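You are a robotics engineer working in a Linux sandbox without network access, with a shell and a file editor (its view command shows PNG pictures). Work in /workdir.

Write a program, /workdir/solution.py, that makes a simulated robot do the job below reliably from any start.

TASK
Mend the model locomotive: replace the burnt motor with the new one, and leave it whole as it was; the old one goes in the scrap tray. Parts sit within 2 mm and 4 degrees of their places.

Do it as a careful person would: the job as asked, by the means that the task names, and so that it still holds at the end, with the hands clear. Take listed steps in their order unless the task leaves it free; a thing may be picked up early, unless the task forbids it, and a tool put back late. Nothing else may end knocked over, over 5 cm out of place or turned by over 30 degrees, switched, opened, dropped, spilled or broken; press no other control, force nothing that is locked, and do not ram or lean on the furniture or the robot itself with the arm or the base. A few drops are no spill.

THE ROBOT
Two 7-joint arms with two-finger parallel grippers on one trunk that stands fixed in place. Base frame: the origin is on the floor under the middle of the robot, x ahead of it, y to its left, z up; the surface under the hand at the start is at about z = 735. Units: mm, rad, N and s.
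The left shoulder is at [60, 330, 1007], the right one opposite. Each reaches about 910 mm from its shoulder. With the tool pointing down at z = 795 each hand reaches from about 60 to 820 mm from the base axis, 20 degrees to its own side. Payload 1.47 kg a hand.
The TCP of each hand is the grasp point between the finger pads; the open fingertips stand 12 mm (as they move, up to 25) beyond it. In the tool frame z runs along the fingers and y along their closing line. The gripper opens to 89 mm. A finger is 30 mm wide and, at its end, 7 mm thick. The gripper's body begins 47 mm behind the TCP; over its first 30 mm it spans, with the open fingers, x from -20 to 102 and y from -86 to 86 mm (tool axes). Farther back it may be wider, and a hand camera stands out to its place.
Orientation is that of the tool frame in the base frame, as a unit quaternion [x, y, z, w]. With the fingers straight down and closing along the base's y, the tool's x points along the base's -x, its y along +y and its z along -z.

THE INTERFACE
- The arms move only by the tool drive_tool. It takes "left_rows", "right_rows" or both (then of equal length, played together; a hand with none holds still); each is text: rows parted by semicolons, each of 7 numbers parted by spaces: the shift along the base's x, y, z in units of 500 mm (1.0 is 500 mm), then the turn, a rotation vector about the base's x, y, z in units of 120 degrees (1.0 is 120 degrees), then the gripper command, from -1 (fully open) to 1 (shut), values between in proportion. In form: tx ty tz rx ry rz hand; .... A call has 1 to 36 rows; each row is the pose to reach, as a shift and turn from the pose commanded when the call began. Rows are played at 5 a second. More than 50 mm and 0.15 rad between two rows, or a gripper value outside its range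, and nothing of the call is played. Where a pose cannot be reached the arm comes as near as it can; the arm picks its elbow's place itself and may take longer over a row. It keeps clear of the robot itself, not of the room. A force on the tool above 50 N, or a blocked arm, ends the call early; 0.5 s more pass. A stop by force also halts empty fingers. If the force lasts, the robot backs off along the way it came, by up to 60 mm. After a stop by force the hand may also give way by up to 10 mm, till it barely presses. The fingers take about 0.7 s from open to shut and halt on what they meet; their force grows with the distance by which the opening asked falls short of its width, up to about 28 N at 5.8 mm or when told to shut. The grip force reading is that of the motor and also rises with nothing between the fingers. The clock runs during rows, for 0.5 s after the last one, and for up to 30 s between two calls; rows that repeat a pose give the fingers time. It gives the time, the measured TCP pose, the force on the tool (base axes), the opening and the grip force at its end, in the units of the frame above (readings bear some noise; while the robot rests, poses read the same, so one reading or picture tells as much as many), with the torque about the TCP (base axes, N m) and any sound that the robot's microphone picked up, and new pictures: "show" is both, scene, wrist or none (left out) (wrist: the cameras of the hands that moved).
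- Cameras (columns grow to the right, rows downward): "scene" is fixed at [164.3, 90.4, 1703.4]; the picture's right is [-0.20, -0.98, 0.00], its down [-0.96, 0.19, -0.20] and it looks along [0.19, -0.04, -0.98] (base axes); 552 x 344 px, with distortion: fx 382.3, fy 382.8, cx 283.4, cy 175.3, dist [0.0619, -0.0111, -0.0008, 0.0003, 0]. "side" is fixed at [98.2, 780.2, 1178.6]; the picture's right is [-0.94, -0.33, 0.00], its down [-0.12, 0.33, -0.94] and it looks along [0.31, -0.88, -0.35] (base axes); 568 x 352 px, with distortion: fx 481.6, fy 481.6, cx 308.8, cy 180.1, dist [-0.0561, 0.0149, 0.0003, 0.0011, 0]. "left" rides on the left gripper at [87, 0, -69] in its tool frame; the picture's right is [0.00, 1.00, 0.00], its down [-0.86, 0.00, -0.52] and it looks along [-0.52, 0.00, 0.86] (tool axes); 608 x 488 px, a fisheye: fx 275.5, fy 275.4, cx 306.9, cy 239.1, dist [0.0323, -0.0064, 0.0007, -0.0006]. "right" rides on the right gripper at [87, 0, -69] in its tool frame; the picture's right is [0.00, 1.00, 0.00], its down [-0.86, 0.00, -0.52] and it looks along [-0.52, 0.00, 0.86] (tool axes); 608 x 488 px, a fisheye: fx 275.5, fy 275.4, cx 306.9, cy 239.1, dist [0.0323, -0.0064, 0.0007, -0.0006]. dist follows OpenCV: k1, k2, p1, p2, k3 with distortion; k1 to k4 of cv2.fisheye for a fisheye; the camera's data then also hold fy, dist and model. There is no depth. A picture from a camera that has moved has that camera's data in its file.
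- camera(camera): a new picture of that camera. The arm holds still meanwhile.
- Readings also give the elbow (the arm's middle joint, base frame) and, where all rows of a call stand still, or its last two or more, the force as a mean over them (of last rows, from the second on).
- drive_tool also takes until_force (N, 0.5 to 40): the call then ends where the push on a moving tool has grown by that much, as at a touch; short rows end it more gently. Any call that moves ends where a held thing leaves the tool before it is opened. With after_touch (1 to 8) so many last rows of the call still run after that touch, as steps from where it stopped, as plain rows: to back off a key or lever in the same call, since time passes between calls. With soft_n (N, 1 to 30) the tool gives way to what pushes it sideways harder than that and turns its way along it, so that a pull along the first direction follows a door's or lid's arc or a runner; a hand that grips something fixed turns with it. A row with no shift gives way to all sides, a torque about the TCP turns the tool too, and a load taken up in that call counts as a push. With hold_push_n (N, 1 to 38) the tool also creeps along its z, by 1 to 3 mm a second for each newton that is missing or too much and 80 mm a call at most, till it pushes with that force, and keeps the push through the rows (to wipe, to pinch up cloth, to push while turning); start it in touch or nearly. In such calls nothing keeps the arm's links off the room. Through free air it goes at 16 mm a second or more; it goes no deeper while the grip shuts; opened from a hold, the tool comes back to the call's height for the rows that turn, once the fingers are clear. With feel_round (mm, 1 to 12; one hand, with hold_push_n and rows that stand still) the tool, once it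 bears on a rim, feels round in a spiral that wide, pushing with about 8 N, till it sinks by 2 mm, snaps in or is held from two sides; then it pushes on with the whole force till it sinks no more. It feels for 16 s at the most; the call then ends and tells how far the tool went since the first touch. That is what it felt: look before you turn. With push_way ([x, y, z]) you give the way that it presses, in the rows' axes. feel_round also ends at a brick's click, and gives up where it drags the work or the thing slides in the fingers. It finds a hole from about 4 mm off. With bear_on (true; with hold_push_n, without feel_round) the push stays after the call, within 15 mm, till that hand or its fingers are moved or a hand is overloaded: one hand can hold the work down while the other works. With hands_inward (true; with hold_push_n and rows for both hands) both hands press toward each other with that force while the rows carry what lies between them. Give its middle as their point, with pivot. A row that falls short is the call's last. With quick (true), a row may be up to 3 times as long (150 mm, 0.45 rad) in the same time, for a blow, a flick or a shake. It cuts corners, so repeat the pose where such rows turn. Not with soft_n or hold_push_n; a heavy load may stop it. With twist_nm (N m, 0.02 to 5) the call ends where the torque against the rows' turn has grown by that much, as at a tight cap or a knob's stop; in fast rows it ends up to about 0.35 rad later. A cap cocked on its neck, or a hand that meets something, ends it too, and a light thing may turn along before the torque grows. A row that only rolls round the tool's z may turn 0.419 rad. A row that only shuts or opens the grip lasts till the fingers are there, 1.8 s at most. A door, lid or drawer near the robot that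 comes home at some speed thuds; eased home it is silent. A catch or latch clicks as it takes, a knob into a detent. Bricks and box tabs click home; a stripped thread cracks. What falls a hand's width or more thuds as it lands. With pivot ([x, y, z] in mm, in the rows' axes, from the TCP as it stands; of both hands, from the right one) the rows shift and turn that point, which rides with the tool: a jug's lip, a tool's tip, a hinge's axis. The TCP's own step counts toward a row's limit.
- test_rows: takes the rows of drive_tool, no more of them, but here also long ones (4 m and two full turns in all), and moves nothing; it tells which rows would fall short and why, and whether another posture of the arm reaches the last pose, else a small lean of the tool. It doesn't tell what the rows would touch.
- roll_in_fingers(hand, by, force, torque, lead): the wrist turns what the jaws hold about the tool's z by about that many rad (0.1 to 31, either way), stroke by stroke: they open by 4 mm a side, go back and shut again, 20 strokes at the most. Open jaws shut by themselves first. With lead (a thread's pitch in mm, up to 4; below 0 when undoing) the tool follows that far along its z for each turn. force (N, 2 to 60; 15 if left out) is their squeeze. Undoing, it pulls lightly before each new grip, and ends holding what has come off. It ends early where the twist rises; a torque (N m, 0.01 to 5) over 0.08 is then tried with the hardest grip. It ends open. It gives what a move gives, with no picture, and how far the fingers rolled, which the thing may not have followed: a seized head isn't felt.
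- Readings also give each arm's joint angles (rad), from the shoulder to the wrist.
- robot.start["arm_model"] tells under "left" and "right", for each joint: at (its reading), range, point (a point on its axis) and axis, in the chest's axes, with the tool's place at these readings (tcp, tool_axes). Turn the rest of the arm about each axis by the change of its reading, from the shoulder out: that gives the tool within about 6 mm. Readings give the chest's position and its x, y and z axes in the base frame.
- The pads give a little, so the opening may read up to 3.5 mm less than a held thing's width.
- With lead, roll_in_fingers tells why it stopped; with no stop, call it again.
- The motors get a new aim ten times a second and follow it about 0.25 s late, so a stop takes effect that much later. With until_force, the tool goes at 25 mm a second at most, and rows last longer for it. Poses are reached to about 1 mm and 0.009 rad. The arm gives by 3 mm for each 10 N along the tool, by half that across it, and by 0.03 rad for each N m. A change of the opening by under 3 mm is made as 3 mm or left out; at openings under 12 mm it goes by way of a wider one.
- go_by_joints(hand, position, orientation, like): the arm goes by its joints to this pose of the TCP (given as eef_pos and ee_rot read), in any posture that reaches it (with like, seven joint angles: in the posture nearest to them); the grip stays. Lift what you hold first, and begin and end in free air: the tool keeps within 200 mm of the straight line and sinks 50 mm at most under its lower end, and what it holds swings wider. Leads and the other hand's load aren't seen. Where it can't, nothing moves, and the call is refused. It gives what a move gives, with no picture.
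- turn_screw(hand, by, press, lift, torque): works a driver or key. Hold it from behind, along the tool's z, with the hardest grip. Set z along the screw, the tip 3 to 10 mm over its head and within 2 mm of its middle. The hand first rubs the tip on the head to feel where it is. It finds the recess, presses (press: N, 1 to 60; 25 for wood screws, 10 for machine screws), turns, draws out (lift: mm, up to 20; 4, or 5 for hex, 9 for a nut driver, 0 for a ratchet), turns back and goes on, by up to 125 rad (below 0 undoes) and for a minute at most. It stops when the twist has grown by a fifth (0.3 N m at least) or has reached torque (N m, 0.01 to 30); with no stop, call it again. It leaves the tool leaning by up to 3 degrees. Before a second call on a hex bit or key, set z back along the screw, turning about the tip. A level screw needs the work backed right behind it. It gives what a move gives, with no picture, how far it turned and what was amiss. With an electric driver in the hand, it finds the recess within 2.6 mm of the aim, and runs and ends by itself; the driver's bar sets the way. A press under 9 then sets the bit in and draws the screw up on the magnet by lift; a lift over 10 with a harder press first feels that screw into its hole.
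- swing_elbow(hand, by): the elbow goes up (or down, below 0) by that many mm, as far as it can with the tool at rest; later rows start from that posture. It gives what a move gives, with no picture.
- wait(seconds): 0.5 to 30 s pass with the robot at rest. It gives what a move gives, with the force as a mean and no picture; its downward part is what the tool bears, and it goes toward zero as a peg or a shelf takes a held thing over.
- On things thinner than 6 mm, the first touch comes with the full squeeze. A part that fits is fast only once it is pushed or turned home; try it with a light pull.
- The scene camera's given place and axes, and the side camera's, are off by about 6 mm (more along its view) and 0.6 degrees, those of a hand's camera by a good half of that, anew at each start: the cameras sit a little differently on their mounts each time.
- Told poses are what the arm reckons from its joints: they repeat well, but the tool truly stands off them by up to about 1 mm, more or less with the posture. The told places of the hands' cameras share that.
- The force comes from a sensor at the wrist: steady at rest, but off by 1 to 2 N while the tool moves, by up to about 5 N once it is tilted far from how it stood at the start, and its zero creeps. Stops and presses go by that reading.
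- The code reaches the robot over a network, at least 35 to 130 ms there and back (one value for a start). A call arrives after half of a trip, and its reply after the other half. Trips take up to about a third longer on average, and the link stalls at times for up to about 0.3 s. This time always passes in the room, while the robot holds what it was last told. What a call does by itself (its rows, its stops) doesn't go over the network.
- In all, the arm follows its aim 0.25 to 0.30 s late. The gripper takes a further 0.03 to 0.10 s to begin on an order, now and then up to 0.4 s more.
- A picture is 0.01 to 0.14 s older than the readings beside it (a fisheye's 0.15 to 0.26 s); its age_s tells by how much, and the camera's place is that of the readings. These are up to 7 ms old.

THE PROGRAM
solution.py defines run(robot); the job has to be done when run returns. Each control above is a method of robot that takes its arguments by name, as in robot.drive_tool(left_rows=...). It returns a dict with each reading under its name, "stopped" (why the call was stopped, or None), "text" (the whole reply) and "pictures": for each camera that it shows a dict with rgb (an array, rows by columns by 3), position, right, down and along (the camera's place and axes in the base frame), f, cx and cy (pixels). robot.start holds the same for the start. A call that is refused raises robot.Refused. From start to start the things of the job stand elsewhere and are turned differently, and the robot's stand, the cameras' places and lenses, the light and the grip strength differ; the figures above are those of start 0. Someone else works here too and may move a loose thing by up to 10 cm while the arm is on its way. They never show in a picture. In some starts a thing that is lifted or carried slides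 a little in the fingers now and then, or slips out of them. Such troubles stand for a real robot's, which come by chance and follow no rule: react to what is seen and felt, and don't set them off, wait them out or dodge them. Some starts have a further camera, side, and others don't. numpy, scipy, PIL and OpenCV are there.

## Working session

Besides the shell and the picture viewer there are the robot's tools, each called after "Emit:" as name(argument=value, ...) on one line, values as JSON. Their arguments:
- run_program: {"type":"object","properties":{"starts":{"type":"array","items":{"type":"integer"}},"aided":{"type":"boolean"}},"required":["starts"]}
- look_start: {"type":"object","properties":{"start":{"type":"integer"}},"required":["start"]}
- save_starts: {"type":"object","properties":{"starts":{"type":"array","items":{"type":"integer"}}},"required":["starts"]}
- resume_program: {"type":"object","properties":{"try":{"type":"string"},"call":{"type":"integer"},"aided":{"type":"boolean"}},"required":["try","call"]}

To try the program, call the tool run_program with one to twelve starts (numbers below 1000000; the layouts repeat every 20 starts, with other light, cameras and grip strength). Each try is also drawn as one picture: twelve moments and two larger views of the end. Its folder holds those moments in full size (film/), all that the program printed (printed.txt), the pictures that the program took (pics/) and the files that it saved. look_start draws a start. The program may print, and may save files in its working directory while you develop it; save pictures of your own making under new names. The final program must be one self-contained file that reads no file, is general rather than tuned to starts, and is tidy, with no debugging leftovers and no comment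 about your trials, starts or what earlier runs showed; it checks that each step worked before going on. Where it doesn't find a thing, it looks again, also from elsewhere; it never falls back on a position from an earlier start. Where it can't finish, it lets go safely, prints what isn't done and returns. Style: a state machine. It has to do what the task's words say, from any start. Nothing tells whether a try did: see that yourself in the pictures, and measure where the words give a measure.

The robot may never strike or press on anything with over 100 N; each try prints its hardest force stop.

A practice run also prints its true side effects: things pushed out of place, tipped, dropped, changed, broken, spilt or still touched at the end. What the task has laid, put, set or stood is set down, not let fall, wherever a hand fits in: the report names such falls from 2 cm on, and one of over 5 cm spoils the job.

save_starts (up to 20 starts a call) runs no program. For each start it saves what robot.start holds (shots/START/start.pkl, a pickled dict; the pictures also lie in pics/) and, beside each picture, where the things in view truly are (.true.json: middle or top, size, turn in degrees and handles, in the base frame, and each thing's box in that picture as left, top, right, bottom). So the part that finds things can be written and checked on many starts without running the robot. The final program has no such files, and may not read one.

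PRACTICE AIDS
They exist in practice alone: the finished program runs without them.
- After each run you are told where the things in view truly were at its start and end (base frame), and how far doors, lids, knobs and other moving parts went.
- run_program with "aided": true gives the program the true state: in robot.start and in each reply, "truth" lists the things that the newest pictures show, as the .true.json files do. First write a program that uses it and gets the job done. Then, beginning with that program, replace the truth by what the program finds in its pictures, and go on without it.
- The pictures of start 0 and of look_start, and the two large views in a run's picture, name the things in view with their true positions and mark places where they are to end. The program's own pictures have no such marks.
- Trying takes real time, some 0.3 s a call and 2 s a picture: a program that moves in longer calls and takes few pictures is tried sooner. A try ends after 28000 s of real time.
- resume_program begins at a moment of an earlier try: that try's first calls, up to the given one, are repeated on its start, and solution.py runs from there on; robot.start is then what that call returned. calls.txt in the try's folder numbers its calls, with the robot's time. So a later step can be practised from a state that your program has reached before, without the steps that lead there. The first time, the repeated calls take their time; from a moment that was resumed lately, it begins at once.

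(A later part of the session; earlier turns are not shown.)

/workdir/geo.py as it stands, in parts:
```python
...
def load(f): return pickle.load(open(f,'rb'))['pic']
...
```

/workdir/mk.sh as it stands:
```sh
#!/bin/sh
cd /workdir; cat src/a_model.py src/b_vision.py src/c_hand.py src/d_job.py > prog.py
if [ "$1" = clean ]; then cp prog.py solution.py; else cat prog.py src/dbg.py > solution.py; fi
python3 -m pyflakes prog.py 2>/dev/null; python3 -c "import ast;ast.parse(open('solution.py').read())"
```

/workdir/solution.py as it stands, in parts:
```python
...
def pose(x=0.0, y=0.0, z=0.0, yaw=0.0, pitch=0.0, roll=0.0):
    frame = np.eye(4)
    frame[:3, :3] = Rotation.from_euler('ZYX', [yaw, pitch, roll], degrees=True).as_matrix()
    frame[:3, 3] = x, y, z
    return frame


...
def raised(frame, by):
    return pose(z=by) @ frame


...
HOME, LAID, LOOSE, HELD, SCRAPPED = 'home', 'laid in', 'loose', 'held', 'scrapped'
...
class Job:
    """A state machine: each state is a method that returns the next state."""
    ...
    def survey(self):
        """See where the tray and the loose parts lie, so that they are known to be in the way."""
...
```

Emit:
run_program(starts=[83], aided=true)

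```text
start 83: the program ran to its end; ended at 1272 s after 732 calls; force stops 0; side effects: none; picture: runs/045_start83/film.png
truly, at the start (base frame, mm): new motor middle [240.0, -97.0, 754.0], turned 122.0 degrees; locomotive shell middle [400.0, -35.0, 790.0], turned -90.0 degrees; scrap tray top [285.0, 130.0, 748.0], turned -90.0 degrees; scrap tray middle [285.0, 130.0, 756.0], turned -90.0 degrees; locomotive chassis middle [400.0, -35.0, 770.0], turned -90.0 degrees; locomotive leaflet middle [617.0, -35.0, 877.0], turned -90.0 degrees; cream project board middle [460.0, -35.0, 749.0], turned -90.0 degrees; blue lead middle [490.0, 371.0, 737.0]
truly, at the end (base frame, mm): new motor middle [400.0, -36.0, 775.0], turned -90.0 degrees; locomotive shell middle [400.0, -36.0, 790.0], turned -90.0 degrees; burnt motor middle [285.0, 130.0, 758.0], turned 90.0 degrees; scrap tray top [285.0, 130.0, 748.0], turned -90.0 degrees; scrap tray middle [285.0, 130.0, 756.0], turned -90.0 degrees; blue lead middle [490.0, 371.0, 737.0]; locomotive chassis middle [400.0, -36.0, 770.0], turned -90.0 degrees; yellow lead middle [575.0, 371.0, 737.0]; cream project board middle [460.0, -35.0, 749.0], turned -90.0 degrees; blue plug middle [470.0, 525.0, 741.0], turned -180.0 degrees; blue plug middle [510.0, 525.0, 741.0], turned -180.0 degrees; yellow plug middle [555.0, 525.0, 741.0], turned -180.0 degrees; yellow plug middle [595.0, 525.0, 741.0], turned -180.0 degrees; locomotive leaflet middle [617.0, -35.0, 877.0], turned -90.0 degrees
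carry: the right hand was stopped: the held thing left the tool (hook)
carry: the right hand was stopped: the held thing left the tool (hook)
carry: the right hand was stopped: the held thing left the tool (hook)
carry: the right hand was stopped: the held thing left the tool (hook)
carry: the right hand was stopped: the held thing left the tool (hook)
carry: the right hand was stopped: the held thing left the tool (hook)
carry: the right hand was stopped: the held thing left the tool (hook)
The locomotive is mended.
```

```bash
cd /workdir && grep -E "^(DROP|TROUBLE|FOUND|STATE (grip|drag|turn_over))" runs/045_start83/log.txt | cut -c1-150 | tail -24; grep -n "feel_level" prog.py
```

```text
STATE grip new motor t=612.8 J 0.8 -0.3 0.1 2.8 0.1 0.5 1.9 | -0.2 -0.0 -0.3 2.4 0.9 1.5 -2.5 mount 
DROP new motor home at (array([-35.9,  99.7, -14.8]), 'yaw', 106.0, 'tilt', 0) call 335
TROUBLE carry the right hand was stopped: the held thing left the tool (hook)
FOUND new motor at [-36. 100. -15.] err [0. 0. 1.] yaw+0 pitch+0 roll+0 tilt 0/0 scores 1.36 v 65 call 354
STATE grip new motor t=663.5 J 0.7 -0.0 0.1 2.6 0.0 0.5 2.1 | -0.2 -0.1 -0.3 2.4 0.9 1.5 -2.5 mount 
DROP new motor home at (array([-12.8,  35.8, -14.8]), 'yaw', 94.0, 'tilt', 0) call 364
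TROUBLE carry the right hand was stopped: the held thing left the tool (hook)
FOUND new motor at [-14.  35. -15.] err [-1. -0.  1.] yaw-0 pitch-0 roll+0 tilt 0/0 scores 1.42 v 76 call 389
STATE grip new motor t=720.0 J 0.8 0.3 0.1 2.1 -0.0 0.7 2.5 | -0.2 -0.0 -0.3 2.4 0.9 1.5 -2.5 mount 
FOUND new motor at [-40. 123. -15.] err [0. 0. 1.] yaw+0 pitch-0 roll-0 tilt 0/0 scores 1.41 v 83 call 424
STATE grip new motor t=805.4 J 0.7 -0.1 0.2 2.7 0.0 0.5 2.4 | -0.2 -0.0 -0.3 2.4 0.9 1.5 -2.5 mount 
STATE grip weight t=873.5 J 0.5 0.4 0.1 2.1 -0.1 0.7 2.3 | -0.2 -0.0 -0.3 2.4 0.9 1.5 -2.5 mount 
DROP weight home at (array([  6.6, -42.6, -13.8]), 'yaw', -88.0, 'tilt', 0) call 487
TROUBLE carry the right hand was stopped: the held thing left the tool (hook)
FOUND weight at [  7. -43. -14.] err [ 0. -0.  1.] yaw+0 pitch-0 roll-1 tilt 1/0 scores 1.52 v 97 call 513
STATE grip weight t=930.2 J 0.5 0.4 0.1 1.9 -0.1 0.9 2.2 | -0.2 -0.1 -0.3 2.4 0.9 1.5 -2.5 mount 
FOUND weight at [-67. 113. -14.] err [-0. -0.  1.] yaw-0 pitch-0 roll-0 tilt 0/0 scores 1.52 v 104 call 546
STATE grip weight t=1006.1 J 0.6 -0.1 0.2 2.8 0.1 0.5 2.3 | -0.2 -0.1 -0.3 2.4 0.9 1.5 -2.5 mount 
STATE grip decoder t=1055.3 J 0.4 -0.2 0.0 2.8 0.0 0.5 2.0 | -0.2 -0.1 -0.3 2.4 0.9 1.5 -2.5 mount 
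DROP decoder home at (array([-127.5,   46.9,  -15.8]), 'yaw', -91.0, 'tilt', 0) call 593
TROUBLE carry the right hand was stopped: the held thing left the tool (hook)
FOUND decoder at [-127.   47.  -16.] err [-0.  0.  0.] yaw-0 pitch+0 roll+0 tilt 0/0 scores 1.57 v 116 call 612
STATE grip decoder t=1109.4 J 0.4 -0.1 0.1 2.7 0.0 0.5 2.1 | -0.2 -0.1 -0.3 2.4 0.9 1.5 -2.5 mount 
STATE grip shell t=1176.9 J 0.4 0.1 -0.0 2.4 -0.0 0.6 1.9 | -0.2 -0.1 -0.3 2.4 0.9 1.5 -2.5 mount 
989:        if hand.width < 3 and part.askew and self.feel_level(part):
1566:    def feel_level(self, part):
```

```bash
cd /workdir && ls runs/044_start83 | grep -v '^v' ; sed -n '476,483p' runs/044_start83/calls.txt | cut -c1-160; sed -n '862,878p' runs/044_start83/log.txt | cut -c1-170; python3 - <<'EOF'
import pickle, numpy as np
np.set_printoptions(precision=2, suppress=True)
d=pickle.load(open('runs/044_start83/v097.pkl','rb'))
print(d['part'], d['mount'], {k:(v[0][:3,3] if v[0] is not None else None, v[1]) for k,v in d['things'].items()})
EOF
```

```text
calls.txt
film.png
log.txt
printed.txt
solution.py
476 876.0 s drive_tool
477 879.9 s drive_tool
478 881.4 s drive_tool
479 883.1 s drive_tool
480 884.0 s drive_tool
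481 885.3 s drive_tool
482 887.2 s drive_tool
483 888.3 s drive_tool
STATE grip weight t=868.3 J 0.3 -0.1 0.0 2.6 0.0 0.6 1.9 | -0.2 -0.0 -0.3 2.4 0.9 1.5 -2.5 mount 
    472 r n1 [ 399.  -227.3  796.4 -269.4   -0.1   -0.4] e [-0.   0.1  0.2  0.2 -0.1 -0.4] F [ 0.1  0.  -0.2] T [0.02, 0.0, 0.01] w 34.7 L-0.4 
    473 r n2 [ 399.1 -227.   796.4 -269.8    0.1    0.2] e [ 0.3 -0.   0.  -0.3  0.1  0.2] F [ 0.2  0.5 -0.3] T [-0.05, 0.01, 0.0] w 34.7 L-0.2 
    474 r n6 [ 398.7 -227.9  777.3 -269.4    0.1    0.2] e [-0.6  0.4 -0.3  0.2  0.1  0.2] F [ 0.2 -0.1 -0.4] T [0.03, 0.0, 0.01] w 34.5 L-0.4  until_force
    475 r n3 [ 398.7 -228.   777.5 -269.4   -0.2    0.1] e [-0.1  0.   0.2  0.  -0.3 -0.2] F [-0.1  0.1 -0.2] T [-0.04, 0.0, 0.0] w 20.7 L-0.3 
STATE carry weight t=874.5 J 0.3 0.0 -0.0 2.7 0.0 0.5 1.8 | -0.2 -0.0 -0.3 2.4 0.9 1.5 -2.5 mount 
    476 r n4 [ 399.2 -228.3  827.9 -269.4   -0.3   -0. ] e [-0.3 -0.5  0.3  0.  -0.1 -0.1] F [-0.1 -0.3 -1.5] T [0.08, -0.03, 0.0] w 20.7 L-0.3 
    478 r n4 [ 399.3  -35.   877.6 -270.4   -0.1    0.1] e [-0.6 -0.1  0.2  0.   0.   0. ] F [ 0.5  0.  -0.1] T [0.03, 0.05, 0.02] w 31.3 L-0.2 
    479 r n4 [ 399.3  -34.9  877.6 -270.4   -0.1    0.1] e [ 0.1  0.  -0.   0.   0.   0. ] F [ 0.2 -0.3 -0.1] T [0.07, 0.0, 0.01] w 0.0 L-0.3  show
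DROP weight home at (array([-45.3,  -0.8,  24.4]), 'yaw', -93.0, 'tilt', 6) call 479
TROUBLE carry the right hand was stopped: the held thing left the tool (hook)
STATE recover weight t=883.1 J 0.5 0.1 0.2 2.3 -0.0 0.8 2.3 | -0.2 -0.0 -0.3 2.4 0.9 1.5 -2.5 mount 
    480 l n1 [400.8 300.6 943.4  89.6  61.8  -0.1] e [ 0.3  0.   0.2 -0.1 -0.2  0.1] F [-0.2 -0.3 -0.2] T [0.01, 0.0, 0.03] w 45.3 L-0.2 
    481 r n3 [ 398.9  -35.3  912.3 -270.4   -0.2    0. ] e [-0.4  0.5 -0.3  0.  -0.1 -0.1] F [ 0.2  0.  -0.4] T [0.02, 0.03, 0.0] w 0.0 L-0.4 
STATE survey weight t=885.3 J 0.5 -0.0 0.2 2.2 0.0 0.9 2.3 | -0.2 -0.0 -0.3 2.4 0.9 1.5 -2.5 mount [ 2.3  1.8  1.3 -0.5  0.2  0.1]
    482 r n6 [ 399.1  -34.9  999.1 -270.4   -0.2    0. ] e [ 0.4 -0.2  0.5  0.   0.  -0. ] F [0.1 0.2 0. ] T [0.0, 0.0, 0.0] w 0.0 L-0.4 
    483 r n2 [ 379.5  -84.8  998.3 -270.     0.1    0.1] e [-0.2 -0.3 -0.3  0.2  0.1  0.1] F [ 0.1  0.3 -0.3] T [-0.04, -0.02, 0.0] w 0.0 L-0.2 
weight [ 2.35  1.79  1.32 -0.46  0.23  0.09] {'chassis': (array([399.37, -34.68, 768.6 ]), 'loose'), 'scrap tray': (array([284.91, 129.8 , 743.6 ]), 'loose'), 'burnt motor': (array([284.68, 131.51, 767.91]), 'scrapped'), 'new motor': (array([399.37, -34.68, 764.69]), 'home'), 'weight': (array([399.26, -34.26, 743.6 ]), 'loose'), 'decoder': (array([ 333.82, -207.81,  743.62]), 'loose'), 'shell': (array([ 491.69, -155.13,  743.6 ]), 'loose')}
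```

```bash
cd /workdir && ./mk.sh && python3 - <<'EOF'
import pickle, numpy as np
d=pickle.load(open('runs/044_start83/v097.pkl','rb'))
st={k:(v[0].round(4).tolist(), v[1]) for k,v in d['things'].items()}
open('solution.py','a').write('''

def run(robot):
    j = Job(robot); _J['job'] = j; _J['n'] = 479
    j.mount = np.array(%r); st = %r
    for t in [j.chassis, j.tray, *j.parts]: t.frame, t.place = np.array(st[t.name][0]), st[t.name][1]
    j.part = j.weight; j.weight.askew = True; j.left.opening = 45; j.right.opening = 0; j.goal = HOME
    j.find_locomotive = j.recover
    j.run()
''' % (d['mount'].tolist(), st))
EOF
tail -5 solution.py | cut -c1-160
```

```text
    j.mount = np.array([2.34945720757525, 1.7946802512482285, 1.3216295129891713, -0.46225819151753733, 0.23358306703285742, 0.08604023012635201]); st = {'chass
    for t in [j.chassis, j.tray, *j.parts]: t.frame, t.place = np.array(st[t.name][0]), st[t.name][1]
    j.part = j.weight; j.weight.askew = True; j.left.opening = 45; j.right.opening = 0; j.goal = HOME
    j.find_locomotive = j.recover
    j.run()
```

Emit:
resume_program(try="044_start83", call=479, aided=true)

```text
start 83: the program ran to its end; ended at 1433 s after 284 calls; force stops 0; side effects: none; picture: runs/046_start83/film.png
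truly, at the start (base frame, mm): new motor middle [240.0, -97.0, 754.0], turned 122.0 degrees; locomotive shell middle [400.0, -35.0, 790.0], turned -90.0 degrees; scrap tray top [285.0, 130.0, 748.0], turned -90.0 degrees; scrap tray middle [285.0, 130.0, 756.0], turned -90.0 degrees; locomotive chassis middle [400.0, -35.0, 770.0], turned -90.0 degrees; locomotive leaflet middle [617.0, -35.0, 877.0], turned -90.0 degrees; cream project board middle [460.0, -35.0, 749.0], turned -90.0 degrees; blue lead middle [490.0, 371.0, 737.0]
truly, at the end (base frame, mm): new motor middle [310.0, -68.0, 752.0], turned 110.0 degrees; bridge weight middle [286.0, -98.0, 755.0], turned -85.0 degrees; decoder board middle [334.0, -207.0, 753.0], turned -90.0 degrees; locomotive shell middle [488.0, -156.0, 765.0], turned -91.0 degrees; burnt motor middle [286.0, 130.0, 758.0], turned 90.0 degrees; scrap tray top [285.0, 130.0, 748.0], turned -90.0 degrees; blue lead middle [490.0, 371.0, 737.0]; yellow lead middle [575.0, 371.0, 737.0]; scrap tray middle [285.0, 130.0, 756.0], turned -90.0 degrees; blue plug middle [470.0, 525.0, 741.0], turned -180.0 degrees; locomotive chassis middle [400.0, -34.0, 770.0], turned -90.0 degrees; blue plug middle [510.0, 525.0, 741.0], turned -180.0 degrees; yellow plug middle [555.0, 525.0, 741.0], turned -180.0 degrees; locomotive leaflet middle [617.0, -35.0, 877.0], turned -90.0 degrees; cream project board middle [460.0, -35.0, 749.0], turned -90.0 degrees; yellow plug middle [595.0, 525.0, 741.0], turned -180.0 degrees
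grip: the fingers met something beside the weight
grip: the fingers met something beside the weight
grip: the fingers met something beside the weight
grip: the fingers met something beside the weight
grip: the fingers met something beside the weight
grip: the fingers met something beside the weight
grip: the fingers met something beside the weight
grip: the fingers met something beside the weight
Not done: the weight is not in place; the decoder is not in place; the shell is not in place
```

```bash
cd /workdir && grep -E "^(DROP|TROUBLE|FOUND|STATE)" runs/046_start83/log.txt | cut -c1-130 | head -40; awk '/^STATE grip/{n++} n==1||n==2' runs/046_start83/log.txt | head -60 | cut -c1-230
```

```text
STATE recover weight t=886.8 J 0.4 0.1 0.3 2.3 -0.0 0.8 2.3 | -0.2 -0.0 -0.3 2.4 0.9 1.5 -2.5 mount 
STATE survey weight t=889.0 J 0.4 0.0 0.3 2.2 0.0 0.9 2.3 | -0.2 -0.0 -0.3 2.4 0.9 1.5 -2.5 mount [ 2.3  1.8  1.3 -0.5  0.2  0.1]
STATE choose weight t=893.7 J 0.4 -0.2 0.2 2.2 0.1 1.2 2.2 | -0.2 -0.0 -0.3 2.4 0.9 1.5 -2.5 mount 
STATE search weight t=893.7 J 0.4 -0.2 0.2 2.2 0.1 1.2 2.2 | -0.2 -0.0 -0.3 2.4 0.9 1.5 -2.5 mount 
FOUND weight at [-53.   1.  13.] err [-2. -1.  4.] yaw+1 pitch-4 roll+18 tilt 18/0 scores 1.01 v 4 call 504
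STATE grip weight t=929.8 J 0.5 0.2 0.3 2.1 -0.1 0.8 2.4 | -0.2 -0.0 -0.3 2.4 0.9 1.5 -2.5 mount 
STATE carry weight t=946.4 J 0.4 0.1 0.2 2.4 -0.0 0.6 2.1 | -0.2 -0.0 -0.3 2.4 0.9 1.5 -2.5 mount 
STATE set_down weight t=952.6 J 0.4 -0.2 0.4 2.8 0.1 0.6 2.3 | -0.2 -0.0 -0.3 2.4 0.9 1.5 -2.5 mount 
STATE choose weight t=959.3 J 0.5 -0.3 0.3 2.8 0.2 0.7 2.2 | -0.2 -0.0 -0.3 2.4 0.9 1.5 -2.5 mount 
STATE search weight t=959.3 J 0.5 -0.3 0.3 2.8 0.2 0.7 2.2 | -0.2 -0.0 -0.3 2.4 0.9 1.5 -2.5 mount 
FOUND weight at [-67. 125. -15.] err [ 0. -1.  1.] yaw+0 pitch+0 roll-89 tilt 89/90 scores 1.47 v 11 call 535
STATE grip weight t=990.2 J 0.6 -0.1 0.5 2.6 0.1 0.7 2.3 | -0.2 -0.0 -0.3 2.4 0.9 1.5 -2.5 mount 
STATE carry weight t=1007.9 J 0.5 -0.1 0.4 2.8 0.1 0.4 2.0 | -0.2 -0.0 -0.3 2.4 0.9 1.5 -2.5 mount 
STATE turn_over weight t=1007.9 J 0.5 -0.1 0.4 2.8 0.1 0.4 2.0 | -0.2 -0.0 -0.3 2.4 0.9 1.5 -2.5 mount 
STATE carry weight t=1047.7 J 0.7 -0.2 0.0 2.6 0.8 0.5 1.6 | -0.2 -0.0 -0.3 2.4 0.9 1.5 -2.5 mount 
STATE set_down weight t=1053.2 J 0.5 -0.2 0.3 2.8 0.1 0.5 2.3 | -0.2 -0.0 -0.3 2.4 0.9 1.5 -2.5 mount 
STATE choose weight t=1059.8 J 0.5 -0.3 0.3 2.8 0.1 0.6 2.3 | -0.2 -0.0 -0.3 2.4 0.9 1.5 -2.5 mount 
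STATE search weight t=1059.8 J 0.5 -0.3 0.3 2.8 0.1 0.6 2.3 | -0.2 -0.0 -0.3 2.4 0.9 1.5 -2.5 mount 
FOUND weight at [-64. 113. -14.] err [ 1. -1.  1.] yaw+0 pitch+0 roll-1 tilt 1/0 scores 1.44 v 19 call 583
STATE choose weight t=1086.9 J 0.5 -0.0 0.5 2.5 0.0 0.7 2.5 | -0.2 -0.0 -0.3 2.4 0.9 1.5 -2.5 mount 
STATE locate weight t=1086.9 J 0.5 -0.0 0.5 2.5 0.0 0.7 2.5 | -0.2 -0.0 -0.3 2.4 0.9 1.5 -2.5 mount 
STATE grip weight t=1093.6 J 0.4 -0.1 0.4 2.7 0.1 0.5 2.2 | -0.2 -0.0 -0.3 2.4 0.9 1.5 -2.5 mount 
TROUBLE grip the fingers met something beside the weight
STATE recover weight t=1098.0 J 0.4 -0.1 0.4 2.8 0.1 0.5 2.2 | -0.2 -0.0 -0.3 2.4 0.9 1.5 -2.5 mount 
STATE survey weight t=1100.2 J 0.4 -0.2 0.4 2.7 0.1 0.6 2.2 | -0.2 -0.0 -0.3 2.4 0.9 1.5 -2.5 mount [ 2.3  1.8  1.3 -0.5  0.2  0.1
STATE choose weight t=1106.6 J 0.3 -0.3 0.3 2.2 0.1 1.2 2.2 | -0.2 -0.0 -0.3 2.4 0.9 1.5 -2.5 mount 
STATE search weight t=1106.6 J 0.3 -0.3 0.3 2.2 0.1 1.2 2.2 | -0.2 -0.0 -0.3 2.4 0.9 1.5 -2.5 mount 
FOUND weight at [-64. 113. -14.] err [ 1. -1.  1.] yaw+0 pitch+0 roll-1 tilt 1/0 scores 1.42 v 28 call 607
STATE choose weight t=1131.9 J 0.4 -0.0 0.6 2.5 0.0 0.7 2.5 | -0.2 -0.0 -0.3 2.4 0.9 1.5 -2.5 mount 
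STATE locate weight t=1131.9 J 0.4 -0.0 0.6 2.5 0.0 0.7 2.5 | -0.2 -0.0 -0.3 2.4 0.9 1.5 -2.5 mount 
STATE grip weight t=1138.4 J 0.4 -0.2 0.5 2.7 0.1 0.5 2.2 | -0.2 -0.0 -0.3 2.4 0.9 1.5 -2.5 mount 
TROUBLE grip the fingers met something beside the weight
STATE recover weight t=1142.8 J 0.4 -0.1 0.5 2.8 0.1 0.5 2.2 | -0.2 -0.0 -0.3 2.4 0.9 1.5 -2.5 mount 
STATE survey weight t=1145.0 J 0.4 -0.2 0.4 2.7 0.2 0.6 2.2 | -0.2 -0.0 -0.3 2.4 0.9 1.5 -2.5 mount [ 2.3  1.8  1.3 -0.5  0.2  0.1
STATE choose weight t=1151.9 J 0.3 -0.3 0.3 2.2 0.1 1.2 2.2 | -0.2 -0.0 -0.3 2.4 0.9 1.5 -2.5 mount 
STATE search weight t=1151.9 J 0.3 -0.3 0.3 2.2 0.1 1.2 2.2 | -0.2 -0.0 -0.3 2.4 0.9 1.5 -2.5 mount 
FOUND weight at [-64. 113. -14.] err [ 1. -1.  1.] yaw+0 pitch+0 roll+0 tilt 0/0 scores 1.50 v 37 call 631
STATE choose weight t=1178.1 J 0.4 -0.0 0.6 2.5 0.0 0.7 2.5 | -0.2 -0.0 -0.3 2.4 0.9 1.5 -2.5 mount 
STATE locate weight t=1178.1 J 0.4 -0.0 0.6 2.5 0.0 0.7 2.5 | -0.2 -0.0 -0.3 2.4 0.9 1.5 -2.5 mount 
STATE grip weight t=1184.3 J 0.4 -0.2 0.5 2.7 0.1 0.6 2.2 | -0.2 -0.0 -0.3 2.4 0.9 1.5 -2.5 mount 
STATE grip weight t=929.8 J 0.5 0.2 0.3 2.1 -0.1 0.8 2.4 | -0.2 -0.0 -0.3 2.4 0.9 1.5 -2.5 mount 
    505 r n4 [ 397.9  -93.3  831.  -266.5   -0.5   -0.3] e [-0.4  0.7 -0.2 -0.3 -0.5 -0.3] F [ 0.4 -0.3  0. ] T [0.05, 0.05, 0.01] w 41.6 L-0.3 
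    506 r n2 [ 399.6  -92.6  831.2 -266.     0.2    0. ] e [ 0.2 -1.1  0.2  0.1  0.2  0. ] F [ 0.2  0.  -0.5] T [0.01, 0.02, 0.01] w 41.6 L-0.3 
    507 r n6 [ 397.9  -93.   815.4 -266.     0.2    0. ] e [-0.1  0.7  0.2  0.1  0.2  0. ] F [0.3 0.  0. ] T [0.02, 0.03, 0.02] w 41.6 L-0.4  until_force
    508 r n3 [ 398.   -93.   815.6 -266.     0.2    0. ] e [-0.  -0.1  0.2  0.   0.  -0. ] F [0.  0.2 0.2] T [0.0, -0.01, 0.02] w 21.2 L-0.3 
    509 r n3 [ 398.   -92.9  817.  -266.     0.2    0. ] e [ 0.1 -0.  -0.3  0.   0.  -0. ] F [ 0.1 -0.1 -1.5] T [0.03, -0.02, 0.02] w 21.2 L-0.3 
    510 r n3 [ 398.   -92.9  818.7 -266.     0.2    0. ] e [ 0.  0.  0.  0.  0. -0.] F [ 0.   0.4 -1.6] T [-0.05, -0.03, 0.01] w 21.2 L-0.4 
    511 r n3 [ 397.8  -93.   820.3 -266.     0.2    0. ] e [-0.1  0.2 -0.1  0.   0.  -0. ] F [-0.1  0.1 -1.6] T [-0.01, -0.05, 0.01] w 21.2 L-0.4 
STATE carry weight t=946.4 J 0.4 0.1 0.2 2.4 -0.0 0.6 2.1 | -0.2 -0.0 -0.3 2.4 0.9 1.5 -2.5 mount 
    512 r n2 [ 398.2  -92.8  835.7 -266.     0.2    0. ] e [ 0.2 -0.4  0.2 -0.   0.  -0. ] F [ 0.4 -0.2 -1.5] T [0.04, 0.04, 0.01] w 21.2 L-0.6 
    513 r n8 [ 285.3 -105.9  835.1 -270.3    0.     0.2] e [-0.6  0.4 -0.4 -0.1  0.   0.2] F [ 0.  -0.1 -1.3] T [0.03, -0.01, 0.0] w 20.7 L-0.3 
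    514 r n1 [ 286.1 -104.9  836.1 -270.3    0.     0.2] e [ 0.4 -0.4  0.6 -0.1  0.   0.2] F [ 0.   0.  -1.2] T [0.01, -0.03, 0.0] w 20.7 L-0.2 
    515 r n6 [ 286.2 -105.3  807.5 -270.4    0.2   -0.2] e [ 0.  -0.5 -0.2 -0.2  0.2 -0.2] F [ 0.6 -0.2 -1.1] T [0.06, 0.07, 0.02] w 20.7 L-0.4  until_force
STATE set_down weight t=952.6 J 0.4 -0.2 0.4 2.8 0.1 0.6 2.3 | -0.2 -0.0 -0.3 2.4 0.9 1.5 -2.5 mount 
    516 r n1 [ 285.2 -105.   807.3 -269.9   -0.     0.3] e [ 0.3  0.5 -0.2  0.3 -0.   0.3] F [-0.1 -0.4 -1.1] T [0.07, -0.04, 0.01] w 20.7 L-0.4 
    517 r n1 [ 285.8 -105.5  808.1 -270.4   -0.2   -0.4] e [-0.2 -0.1  0.4 -0.2 -0.2 -0.4] F [ 0.2  0.  -1. ] T [-0.01, 0.01, 0.02] w 20.7 L-0.3  until_force
    518 r n34 [ 286.2 -104.9  803.6 -270.4   -0.4   -0.6] e [ 0.7 -0.6 29.5 -0.  -0.2 -0.2] F [0.5 0.4 0.3] T [0.07, 0.01, 0.01] w 20.7 L-0.2 stopped in row 8 (right hand): the force on the tool changed by as much as was asked; th
    519 r n3 [ 285.6 -105.8  803.8 -270.4   -0.4   -0.6] e [-0.9  0.6  0.2 -0.   0.   0. ] F [ 0.1  0.1 -0.3] T [0.0, 0.0, 0.02] w 31.3 L-0.5 
    520 r n3 [ 285.7 -105.9  834.6 -270.4   -0.4   -0.6] e [-0.1 -0.1 -0.2 -0.   0.  -0. ] F [-0.2  0.  -0.6] T [0.02, -0.06, 0.01] w 31.3 L-0.3 
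STATE choose weight t=959.3 J 0.5 -0.3 0.3 2.8 0.2 0.7 2.2 | -0.2 -0.0 -0.3 2.4 0.9 1.5 -2.5 mount 
STATE search weight t=959.3 J 0.5 -0.3 0.3 2.8 0.2 0.7 2.2 | -0.2 -0.0 -0.3 2.4 0.9 1.5 -2.5 mount 
    521 r n11 [ 285.5 -105.7  998.9 -270.3   -0.1   -0.4] e [0.2 0.2 0.3 0.1 0.3 0.2] F [ 0.2 -0.1 -0.3] T [0.02, 0.02, 0.01] w 31.3 L-0.3 
    522 r n4 [ 378.3  -83.8  998.8 -270.3    0.2   -0. ] e [ 0.8  0.9  0.2 -0.1  0.2 -0. ] F [ 0.   0.1 -0.4] T [0.0, -0.02, 0.01] w 31.3 L-0.2 
    523 r n4 [ 378.4  -83.9  998.8 -270.3    0.2   -0. ] e [-0.1 -0.1 -0.   0.   0.  -0. ] F [ 0.  -0.2 -0.6] T [0.04, -0.01, 0.01] w 31.3 L-0.4  show
  TRUTH new[307, -70, 752] y111.0 t90 bridge[274, -101, 754] y-73.0 t90 decoder[334, -207, 753] y-90.0 t0 shell[488, -156, 765] y-91.0 t0 burnt[286, 130, 758] y90.0 t0 chassis[400, -34, 770] y-90.0 t0 tray[285, 130, 756] y-90.0 t0
    524 r n5 [ 330.7   34.4  998.8 -270.3   -0.4    0.2] e [-1.2 -1.   0.2 -0.1 -0.4  0.2] F [-0.1  0.1 -0.5] T [0.01, -0.03, 0.02] w 31.3 L-0.3 
    525 r n4 [ 330.9   34.4  998.8 -270.3   -0.4    0.2] e [ 0.  -0.2  0.   0.   0.   0. ] F [ 0.   0.  -0.2] T [0.03, -0.03, 0.01] w 31.3 L-0.3  show
  TRUTH new[307, -70, 752] y111.0 t90 bridge[274, -101, 754] y-73.0 t90 decoder[334, -207, 753] y-90.0 t0 shell[488, -156, 765] y-91.0 t0 burnt[286, 130, 758] y90.0 t0 chassis[400, -34, 770] y-90.0 t0 tray[285, 130, 756] y-90.0 t0
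    526 r n8 [ 308.3 -184.6  998.1 -270.2    0.3   -0.2] e [-0.3  0.4 -0.5  0.1  0.3 -0.2] F [ 0.1  0.  -0.6] T [0.0, 0.0, 0.03] w 31.3 L-0.4 
    527 r n4 [ 308.4 -184.1  998.4 -270.2    0.1   -0.2] e [ 0.5 -0.1  0.3 -0.  -0.2 -0.1] F [ 0.   0.  -0.4] T [0.01, -0.02, 0.01] w 31.3 L-0.2  show
  TRUTH new[307, -70, 752] y111.0 t90 bridge[274, -101, 754] y-73.0 t90 decoder[334, -207, 753] y-90.0 t0 shell[488, -156, 765] y-91.0 t0 burnt[286, 130, 758] y90.0 t0 tray[285, 130, 756] y-90.0 t0 chassis[400, -34, 770] y-90.0 t0
    528 r n9 [ 167.6  -68.1  838.  -252.3    0.1    0.1] e [ 0.3  0.5 -0.3 -0.   0.1  0.1] F [ 0.3 -0.2 -0.3] T [0.05, 0.03, 0.0] w 88.8 L-0.4 
    529 r n4 [ 168.1  -68.2  838.4 -252.4   -0.     0.2] e [-0.2 -0.4  0.4 -0.1 -0.1  0.1] F [ 0.3 -0.2 -0.2] T [0.06, 0.01, 0.01] w 88.8 L-0.5  show
  TRUTH new[307, -70, 752] y111.0 t90 bridge[274, -101, 754] y-73.0 t90 decoder[334, -207, 753] y-90.0 t0 shell[488, -156, 765] y-91.0 t0 burnt[286, 130, 758] y90.0 t0 chassis[400, -34, 770] y-90.0 t0 tray[285, 130, 756] y-90.0 t0
    530 r n5 [ 281.2 -126.7  837.7 -252.3    0.2   -0.1] e [-0.   0.1 -0.6 -0.   0.2 -0.1] F [ 0.2 -0.2 -0.4] T [0.05, -0.01, 0.01] w 88.8 L-0.3 
    531 r n4 [ 281.2 -126.7  837.7 -252.3    0.1   -0.1] e [ 0.   0.   0.  -0.  -0.1  0.1] F [ 0.1 -0.3 -0.6] T [0.06, -0.02, 0.01] w 88.8 L-0.3  show
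  TRUTH new[307, -70, 752] y111.0 t90 bridge[274, -101, 754] y-73.0 t90 decoder[334, -207, 753] y-90.0 t0 shell[488, -156, 765] y-91.0 t0 burnt[286, 130, 758] y90.0 t0 chassis[400, -34, 770] y-90.0 t0 tray[285, 130, 756] y-90.0 t0
    532 r n5 [ 339.5  -12.9  838.5 -252.3    0.1   -0.1] e [ 0.7 -0.   0.2 -0.   0.1 -0.1] F [ 0.3 -0.1 -0.4] T [0.04, 0.02, 0.01] w 88.8 L-0.4 
    533 r n4 [ 339.5  -12.9  838.5 -252.3    0.1   -0.1] e [ 0.  0.  0.  0.  0. -0.] F [ 0.3  0.2 -0.4] T [0.0, 0.02, 0.01] w 88.8 L-0.2  show
  TRUTH new[307, -70, 752] y111.0 t90 bridge[274, -101, 754] y-73.0 t90 decoder[334, -207, 753] y-90.0 t0 shell[488, -156, 765] y-91.0 t0 burnt[286, 130, 758] y90.0 t0 chassis[400, -34, 770] y-90.0 t0 tray[285, 130, 756] y-90.0 t0
    534 r n4 [ 242.3   -3.   838.5 -252.3    0.1   -0.1] e [-0.4 -0.4  0.2 -0.   0.1 -0.1] F [ 0.5  0.  -0.5] T [0.02, 0.04, 0.01] w 88.8 L-0.3 
    535 r n4 [ 242.3   -3.1  838.5 -252.3    0.1   -0.1] e [-0.1  0.  -0.   0.   0.  -0. ] F [ 0.4 -0.1 -0.3] T [0.04, 0.03, 0.01] w 88.8 L-0.2  show
  TRUTH new[307, -70, 752] y111.0 t90 bridge[274, -101, 754] y-73.0 t90 decoder[334, -207, 753] y-90.0 t0 shell[488, -156, 765] y-91.0 t0 burnt[286, 130, 758] y90.0 t0 tray[285, 130, 756] y-90.0 t0 chassis[400, -34, 770] y-90.0 t0
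  FIT v14 h18 [ 335.  -208.5  743.8   89.7   -0.1   -0. ] chg [-0.7 -1.2  0.2 -0.1 -0.1 -0. ] sup 0.88 slack 7 0.7
  FIT v14 h23 [ 274.1 -102.4  742.6  -73.    -0.2    1.9] chg [ 0.9 -0.7 -1.  -1.2 -0.2  1.9] sup 0.52 slack 4 4
  FIT v14 h23 [285.3 -99.1 754.5 -72.9  -0.2  88.8] chg [ 1.2  0.5  0.5  0.2 -1.1 -1.2] sup 0.84 slack 4 4
  FIT v14 h23 [ 273.5 -102.6  764.5  -73.     0.   176.1] chg [ 0.9  1.3  2.1  1.2 -0.  -3.9] sup 0.45 slack 4 4
  FIT v14 h23 [ 263.7 -105.7  754.4  -72.9   -0.2  -89.8] chg [ 0.7 -0.4 -0.1 -0.2  1.1  0.2] sup 0.34 slack 4 4
SAMPLE weight 11 17 {'name': 'bridge weight', 'centre': [274.0, -101.0, 754.0], 'size': [82.0, 21.0, 23.0], 'yaw': -73.0, 'tilt': 90, 'foot_top_z': [744.0, 765.0]} call 535 guess [286.6, -99.7, 762.3, 89.6, -4.3, -0.6]
FOUND weight at [-67. 125. -15.] err [ 0. -1.  1.] yaw+0 pitch+0 roll-89 tilt 89/90 scores 1.47 v 11 call 535
STATE grip weight t=990.2 J 0.6 -0.1 0.5 2.6 0.1 0.7 2.3 | -0.2 -0.0 -0.3 2.4 0.9 1.5 -2.5 mount 
    536 r n4 [ 267.6 -109.2  816.5 -252.8   -0.3    0.2] e [-0.5 -0.1 -0.2  0.2 -0.3  0.2] F [ 0.2  0.  -0.1] T [-0.01, 0.02, 0.01] w 26.0 L-0.5 
    537 r n1 [ 266.7 -108.   816.8 -252.6    0.2   -0.1] e [ 1.   0.4  0.1  0.3  0.2 -0.1] F [-0.2 -0.1 -0.4] T [0.03, -0.05, 0.01] w 26.0 L-0.4 
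    538 r n5 [ 267.9 -108.8  795.5 -253.2    0.3   -0.2] e [-0.2 -0.5  0.4 -0.3  0.3 -0.2] F [ 0.  -0.5  0. ] T [0.09, -0.02, 0.02] w 26.0 L-0.6  until_force
    539 r n2 [ 267.8 -108.9  795.5 -252.8   -0.1    0.4] e [-0.2 -0.4  0.   0.2 -0.1  0.4] F [ 0.2 -0.1  0.2] T [0.04, 0.02, 0.02] w 26.0 L-0.4 
    540 r n7 [ 267.2 -109.1  771.8 -253.2   -0.2   -0.1] e [-0.2  0.2  0.  -0.3 -0.2 -0.1] F [ 0.  -0.3  0. ] T [0.06, -0.03, 0.02] w 26.0 L-0.2  until_force
    541 r n3 [ 266.9 -109.2  771.1 -253.2   -0.2   -0.1] e [-0.   0.3 -0.7 -0.   0.  -0. ] F [ 0.3  0.1 -0.4] T [-0.01, 0.0, 0.01] w 6.0 L-0.3 
    542 r n3 [ 267.  -109.   772.8 -253.2   -0.2   -0.1] e [ 0.2 -0.2 -0.  -0.   0.  -0. ] F [-0.1 -0.1  0.2] T [0.03, -0.04, 0.02] w 6.0 L-0.3 
    543 r n3 [ 267.  -109.1  774.4 -253.2   -0.2   -0.1] e [-0.1  0.  -0.1 -0.   0.  -0. ] F [ 0.1 -0.1 -1. ] T [0.03, 0.0, 0.02] w 6.0 L-0.4 
    544 r n3 [ 266.9 -109.1  776.2 -253.2   -0.2   -0.1] e [ 0.   0.1  0.1 -0.   0.  -0. ] F [-0.4  0.1 -1.1] T [0.0, -0.08, 0.01] w 6.0 L-0.5 
```

View /workdir/runs/046_start83/film.png

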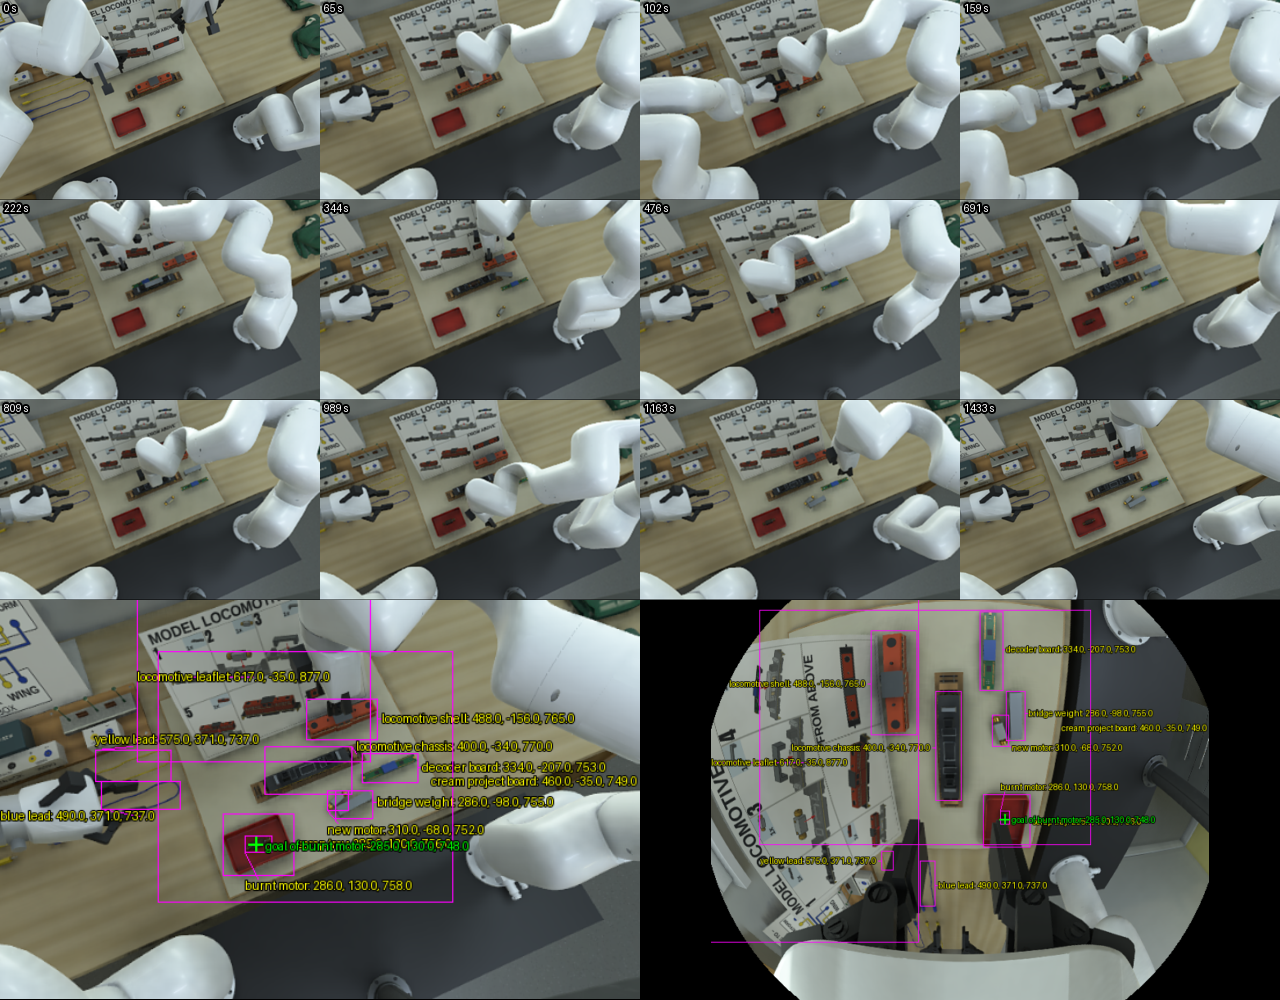

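```bash
cd /workdir && python3 - <<'EOF'
s=open('solution.py').read()
s=s.replace("    j.find_locomotive = j.recover\n","""    j.find_locomotive = j.recover
    j.new.frame, j.new.place = pose(307, -70, 743.6, 111), LOOSE
    fa = j.find_askew; once = []
    def high(part):
        fa(part)
        if not once: once.append(1); part.frame = raised(part.frame, 9)
    j.find_askew = high
    j.survey = lambda: j.choose
    j.survey.__name__ = 'survey'
""")
open('solution.py','w').write(s)
EOF
```

```text
(no output)
```

Emit:
resume_program(try="044_start83", call=479, aided=true)

```text
start 83: the program ran to its end; ended at 1535 s after 388 calls; force stops 0; side effects: none; picture: runs/047_start83/film.png
truly, at the start (base frame, mm): new motor middle [240.0, -97.0, 754.0], turned 122.0 degrees; locomotive shell middle [400.0, -35.0, 790.0], turned -90.0 degrees; scrap tray top [285.0, 130.0, 748.0], turned -90.0 degrees; scrap tray middle [285.0, 130.0, 756.0], turned -90.0 degrees; locomotive chassis middle [400.0, -35.0, 770.0], turned -90.0 degrees; locomotive leaflet middle [617.0, -35.0, 877.0], turned -90.0 degrees; cream project board middle [460.0, -35.0, 749.0], turned -90.0 degrees; blue lead middle [490.0, 371.0, 737.0]
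truly, at the end (base frame, mm): new motor middle [401.0, -34.0, 775.0], turned 90.0 degrees; bridge weight middle [401.0, -34.0, 780.0], turned -90.0 degrees; decoder board middle [401.0, -34.0, 792.0], turned -90.0 degrees; locomotive shell middle [401.0, -34.0, 790.0], turned -90.0 degrees; burnt motor middle [286.0, 131.0, 758.0], turned 90.0 degrees; scrap tray top [285.0, 130.0, 748.0], turned -90.0 degrees; scrap tray middle [285.0, 130.0, 756.0], turned -90.0 degrees; blue lead middle [490.0, 371.0, 737.0]; locomotive chassis middle [401.0, -34.0, 770.0], turned -90.0 degrees; yellow lead middle [575.0, 371.0, 737.0]; blue plug middle [470.0, 525.0, 741.0], turned -180.0 degrees; cream project board middle [460.0, -35.0, 749.0], turned -90.0 degrees; blue plug middle [510.0, 525.0, 741.0], turned -180.0 degrees; locomotive leaflet middle [617.0, -35.0, 877.0], turned -90.0 degrees
locate: the new motor is not to be found
The locomotive is mended.
```

```bash
cd /workdir && awk '/^STATE grip/{n++} n==1||n==2' runs/047_start83/log.txt | grep -v -E "TRUTH|FIT|SPOT" | head -24 | cut -c1-200
```

```text
STATE grip weight t=922.3 J 0.5 0.2 0.3 2.1 -0.1 0.8 2.4 | -0.2 -0.0 -0.3 2.4 0.9 1.5 -2.5 mount 
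    502 r n4 [ 398.5  -92.9  832.1 -266.8    0.1   -0.2] e [-0.1 -0.  -0.3  0.1  0.1 -0.2] F [ 0.5  0.  -0.3] T [0.03, 0.06, 0.02] w 40.5 L-0.3 
    503 r n2 [ 398.5  -92.4  832.1 -266.8    0.1   -0.2] e [ 0.4 -0.   0.   0.1  0.1 -0.2] F [ 0.5 -0.3 -0.4] T [0.07, 0.05, 0.01] w 40.5 L-0.1 
    504 r n3 [ 398.5  -93.3  825.7 -266.8   -0.1    0.2] e [-0.5  0.   0.1 -0.  -0.1  0.2] F [ 0.5 -0.4 -0.1] T [0.07, 0.05, 0.02] w 40.5 L-0.2  until_force
    505 r n3 [ 398.4  -93.2  825.7 -266.8   -0.1    0.2] e [ 0.1  0.1 -0.  -0.   0.   0. ] F [ 0.2 -0.2 -0.2] T [0.06, 0.01, 0.01] w 0.0 L-0.1 
    506 r n12 [ 398.6  -93.3  818.3 -266.8   -0.1    0.2] e [-0.1 -0.2  4.6  0.   0.   0. ] F [-0.3 -0.4  0.8] T [0.04, -0.01, 0.01] w 0.0 L-0.4 stopped in row 9 (right hand): the force on the tool ch
    507 r n1 [ 398.6  -92.4  828.3 -266.8   -0.1    0.1] e [ 0.9 -0.  -0.   0.   0.  -0.2] F [ 0.3 -0.8 -0.1] T [0.14, 0.03, 0.01] w 0.0 L-0.2 
STATE grip weight t=936.0 J 0.4 0.0 0.2 2.4 -0.0 0.7 2.1 | -0.2 -0.0 -0.3 2.4 0.9 1.5 -2.5 mount 
    508 r n1 [ 398.3  -93.5  823.9 -266.8   -0.1    0.2] e [-0.7  0.2 -0.4 -0.  -0.1  0.2] F [ 0.1  0.3 -0.1] T [-0.03, 0.0, 0.02] w 40.5 L-0.1 
    509 r n2 [ 398.7  -92.1  823.7 -266.8    0.2   -0.3] e [ 0.7 -0.3 -0.2  0.1  0.2 -0.3] F [ 0.2 -0.3 -0.3] T [0.06, 0.0, 0.02] w 40.5 L-0.3 
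    510 r n3 [ 398.8  -93.8  816.5 -266.8   -0.1    0.2] e [-1.  -0.3  0.5  0.1 -0.1  0.2] F [ 0.   0.  -0.3] T [0.02, -0.03, 0.01] w 40.5 L-0.2  until_force
    511 r n3 [ 398.8  -93.8  816.6 -266.8   -0.1    0.1] e [ 0.   0.   0.1  0.   0.  -0.2] F [ 0.5  0.1 -0.3] T [0.01, 0.01, 0.01] w 20.7 L-0.2 
    512 r n3 [ 399.   -92.9  817.5 -266.8   -0.1    0.2] e [ 0.9 -0.3 -0.8 -0.  -0.   0.2] F [ 0.4  0.1 -1.4] T [0.0, 0.03, 0.01] w 20.7 L-0.2 
    513 r n3 [ 398.8  -93.2  819.9 -266.8   -0.1    0.2] e [-0.3  0.2  0.7 -0.   0.   0. ] F [-0.1  0.  -1.6] T [0.01, -0.04, 0.01] w 20.7 L-0.2 
    514 r n3 [ 398.8  -93.2  821.6 -266.8   -0.1    0.2] e [ 0.  0.  0. -0.  0.  0.] F [ 0.2 -0.3 -1.6] T [0.06, 0.0, 0.01] w 20.7 L-0.3 
STATE carry weight t=944.7 J 0.4 0.1 0.2 2.4 -0.0 0.6 2.1 | -0.2 -0.0 -0.3 2.4 0.9 1.5 -2.5 mount 
    515 r n2 [ 399.   -93.3  839.7 -266.8   -0.1    0.1] e [-0.1 -0.2  0.1  0.   0.  -0.2] F [-0.2  0.1 -1.6] T [-0.01, -0.05, 0.01] w 20.7 L-0.3 
    516 r n10 [ 399.  -232.7  839.6 -270.4   -0.2    0.2] e [-0.1  0.1 -0.  -0.2 -0.2  0.2] F [ 0.2 -0.1 -1.4] T [0.03, 0.01, 0.02] w 20.7 L0.0 
    517 r n1 [ 398.9 -232.3  839.4 -270.3   -0.    -0.3] e [ 0.3  0.2 -0.2 -0.1 -0.  -0.3] F [ 0.5 -0.1 -1.6] T [0.02, 0.05, 0.01] w 20.7 L-0.1 
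    518 r n6 [ 398.7 -233.   809.8 -269.8   -0.1    0.2] e [-0.4  0.4  0.3  0.4 -0.1  0.2] F [-0.2  0.3 -1.4] T [-0.04, -0.06, 0.01] w 20.7 L-0.2  until_force
STATE set_down weight t=951.5 J 0.2 -0.1 0.1 2.7 0.0 0.6 1.8 | -0.2 -0.0 -0.3 2.4 0.9 1.5 -2.5 mount 
    519 r n1 [ 399.9 -232.4  809.  -270.3    0.1   -0.1] e [ 0.2 -0.8 -0.8 -0.1  0.1 -0.1] F [ 0.2  0.  -1.5] T [0.01, 0.0, 0.01] w 20.7 L-0.2 
    520 r n1 [ 398.6 -232.   809.9 -270.3    0.1   -0.1] e [ 0.6  0.5  0.4 -0.1  0.1 -0.1] F [ 0.1 -0.3 -1.2] T [0.04, 0.01, 0.01] w 20.7 L-0.1  until_force
    521 r n34 [ 399.  -232.7  789.5 -270.4   -0.    -0.2] e [-0.7 -0.4 13.6 -0.1 -0.1 -0.1] F [ 0.2 -0.1  0.1] T [0.04, 0.0, 0.0] w 20.7 L-0.1 stopped in row 23 (right hand): the force on the tool cha
```

```bash
cd /workdir && ./mk.sh clean && cp -r src old/src_048 && cp solution.py old/solution_048.py && awk 'length>120' solution.py; wc -l solution.py; grep -n -i -E "open\(|pickle|truth|debug|hook|start [0-9]|trial" solution.py; python3 -c "import solution; print('imports ok')"
```

```text
1639 solution.py
imports ok
```

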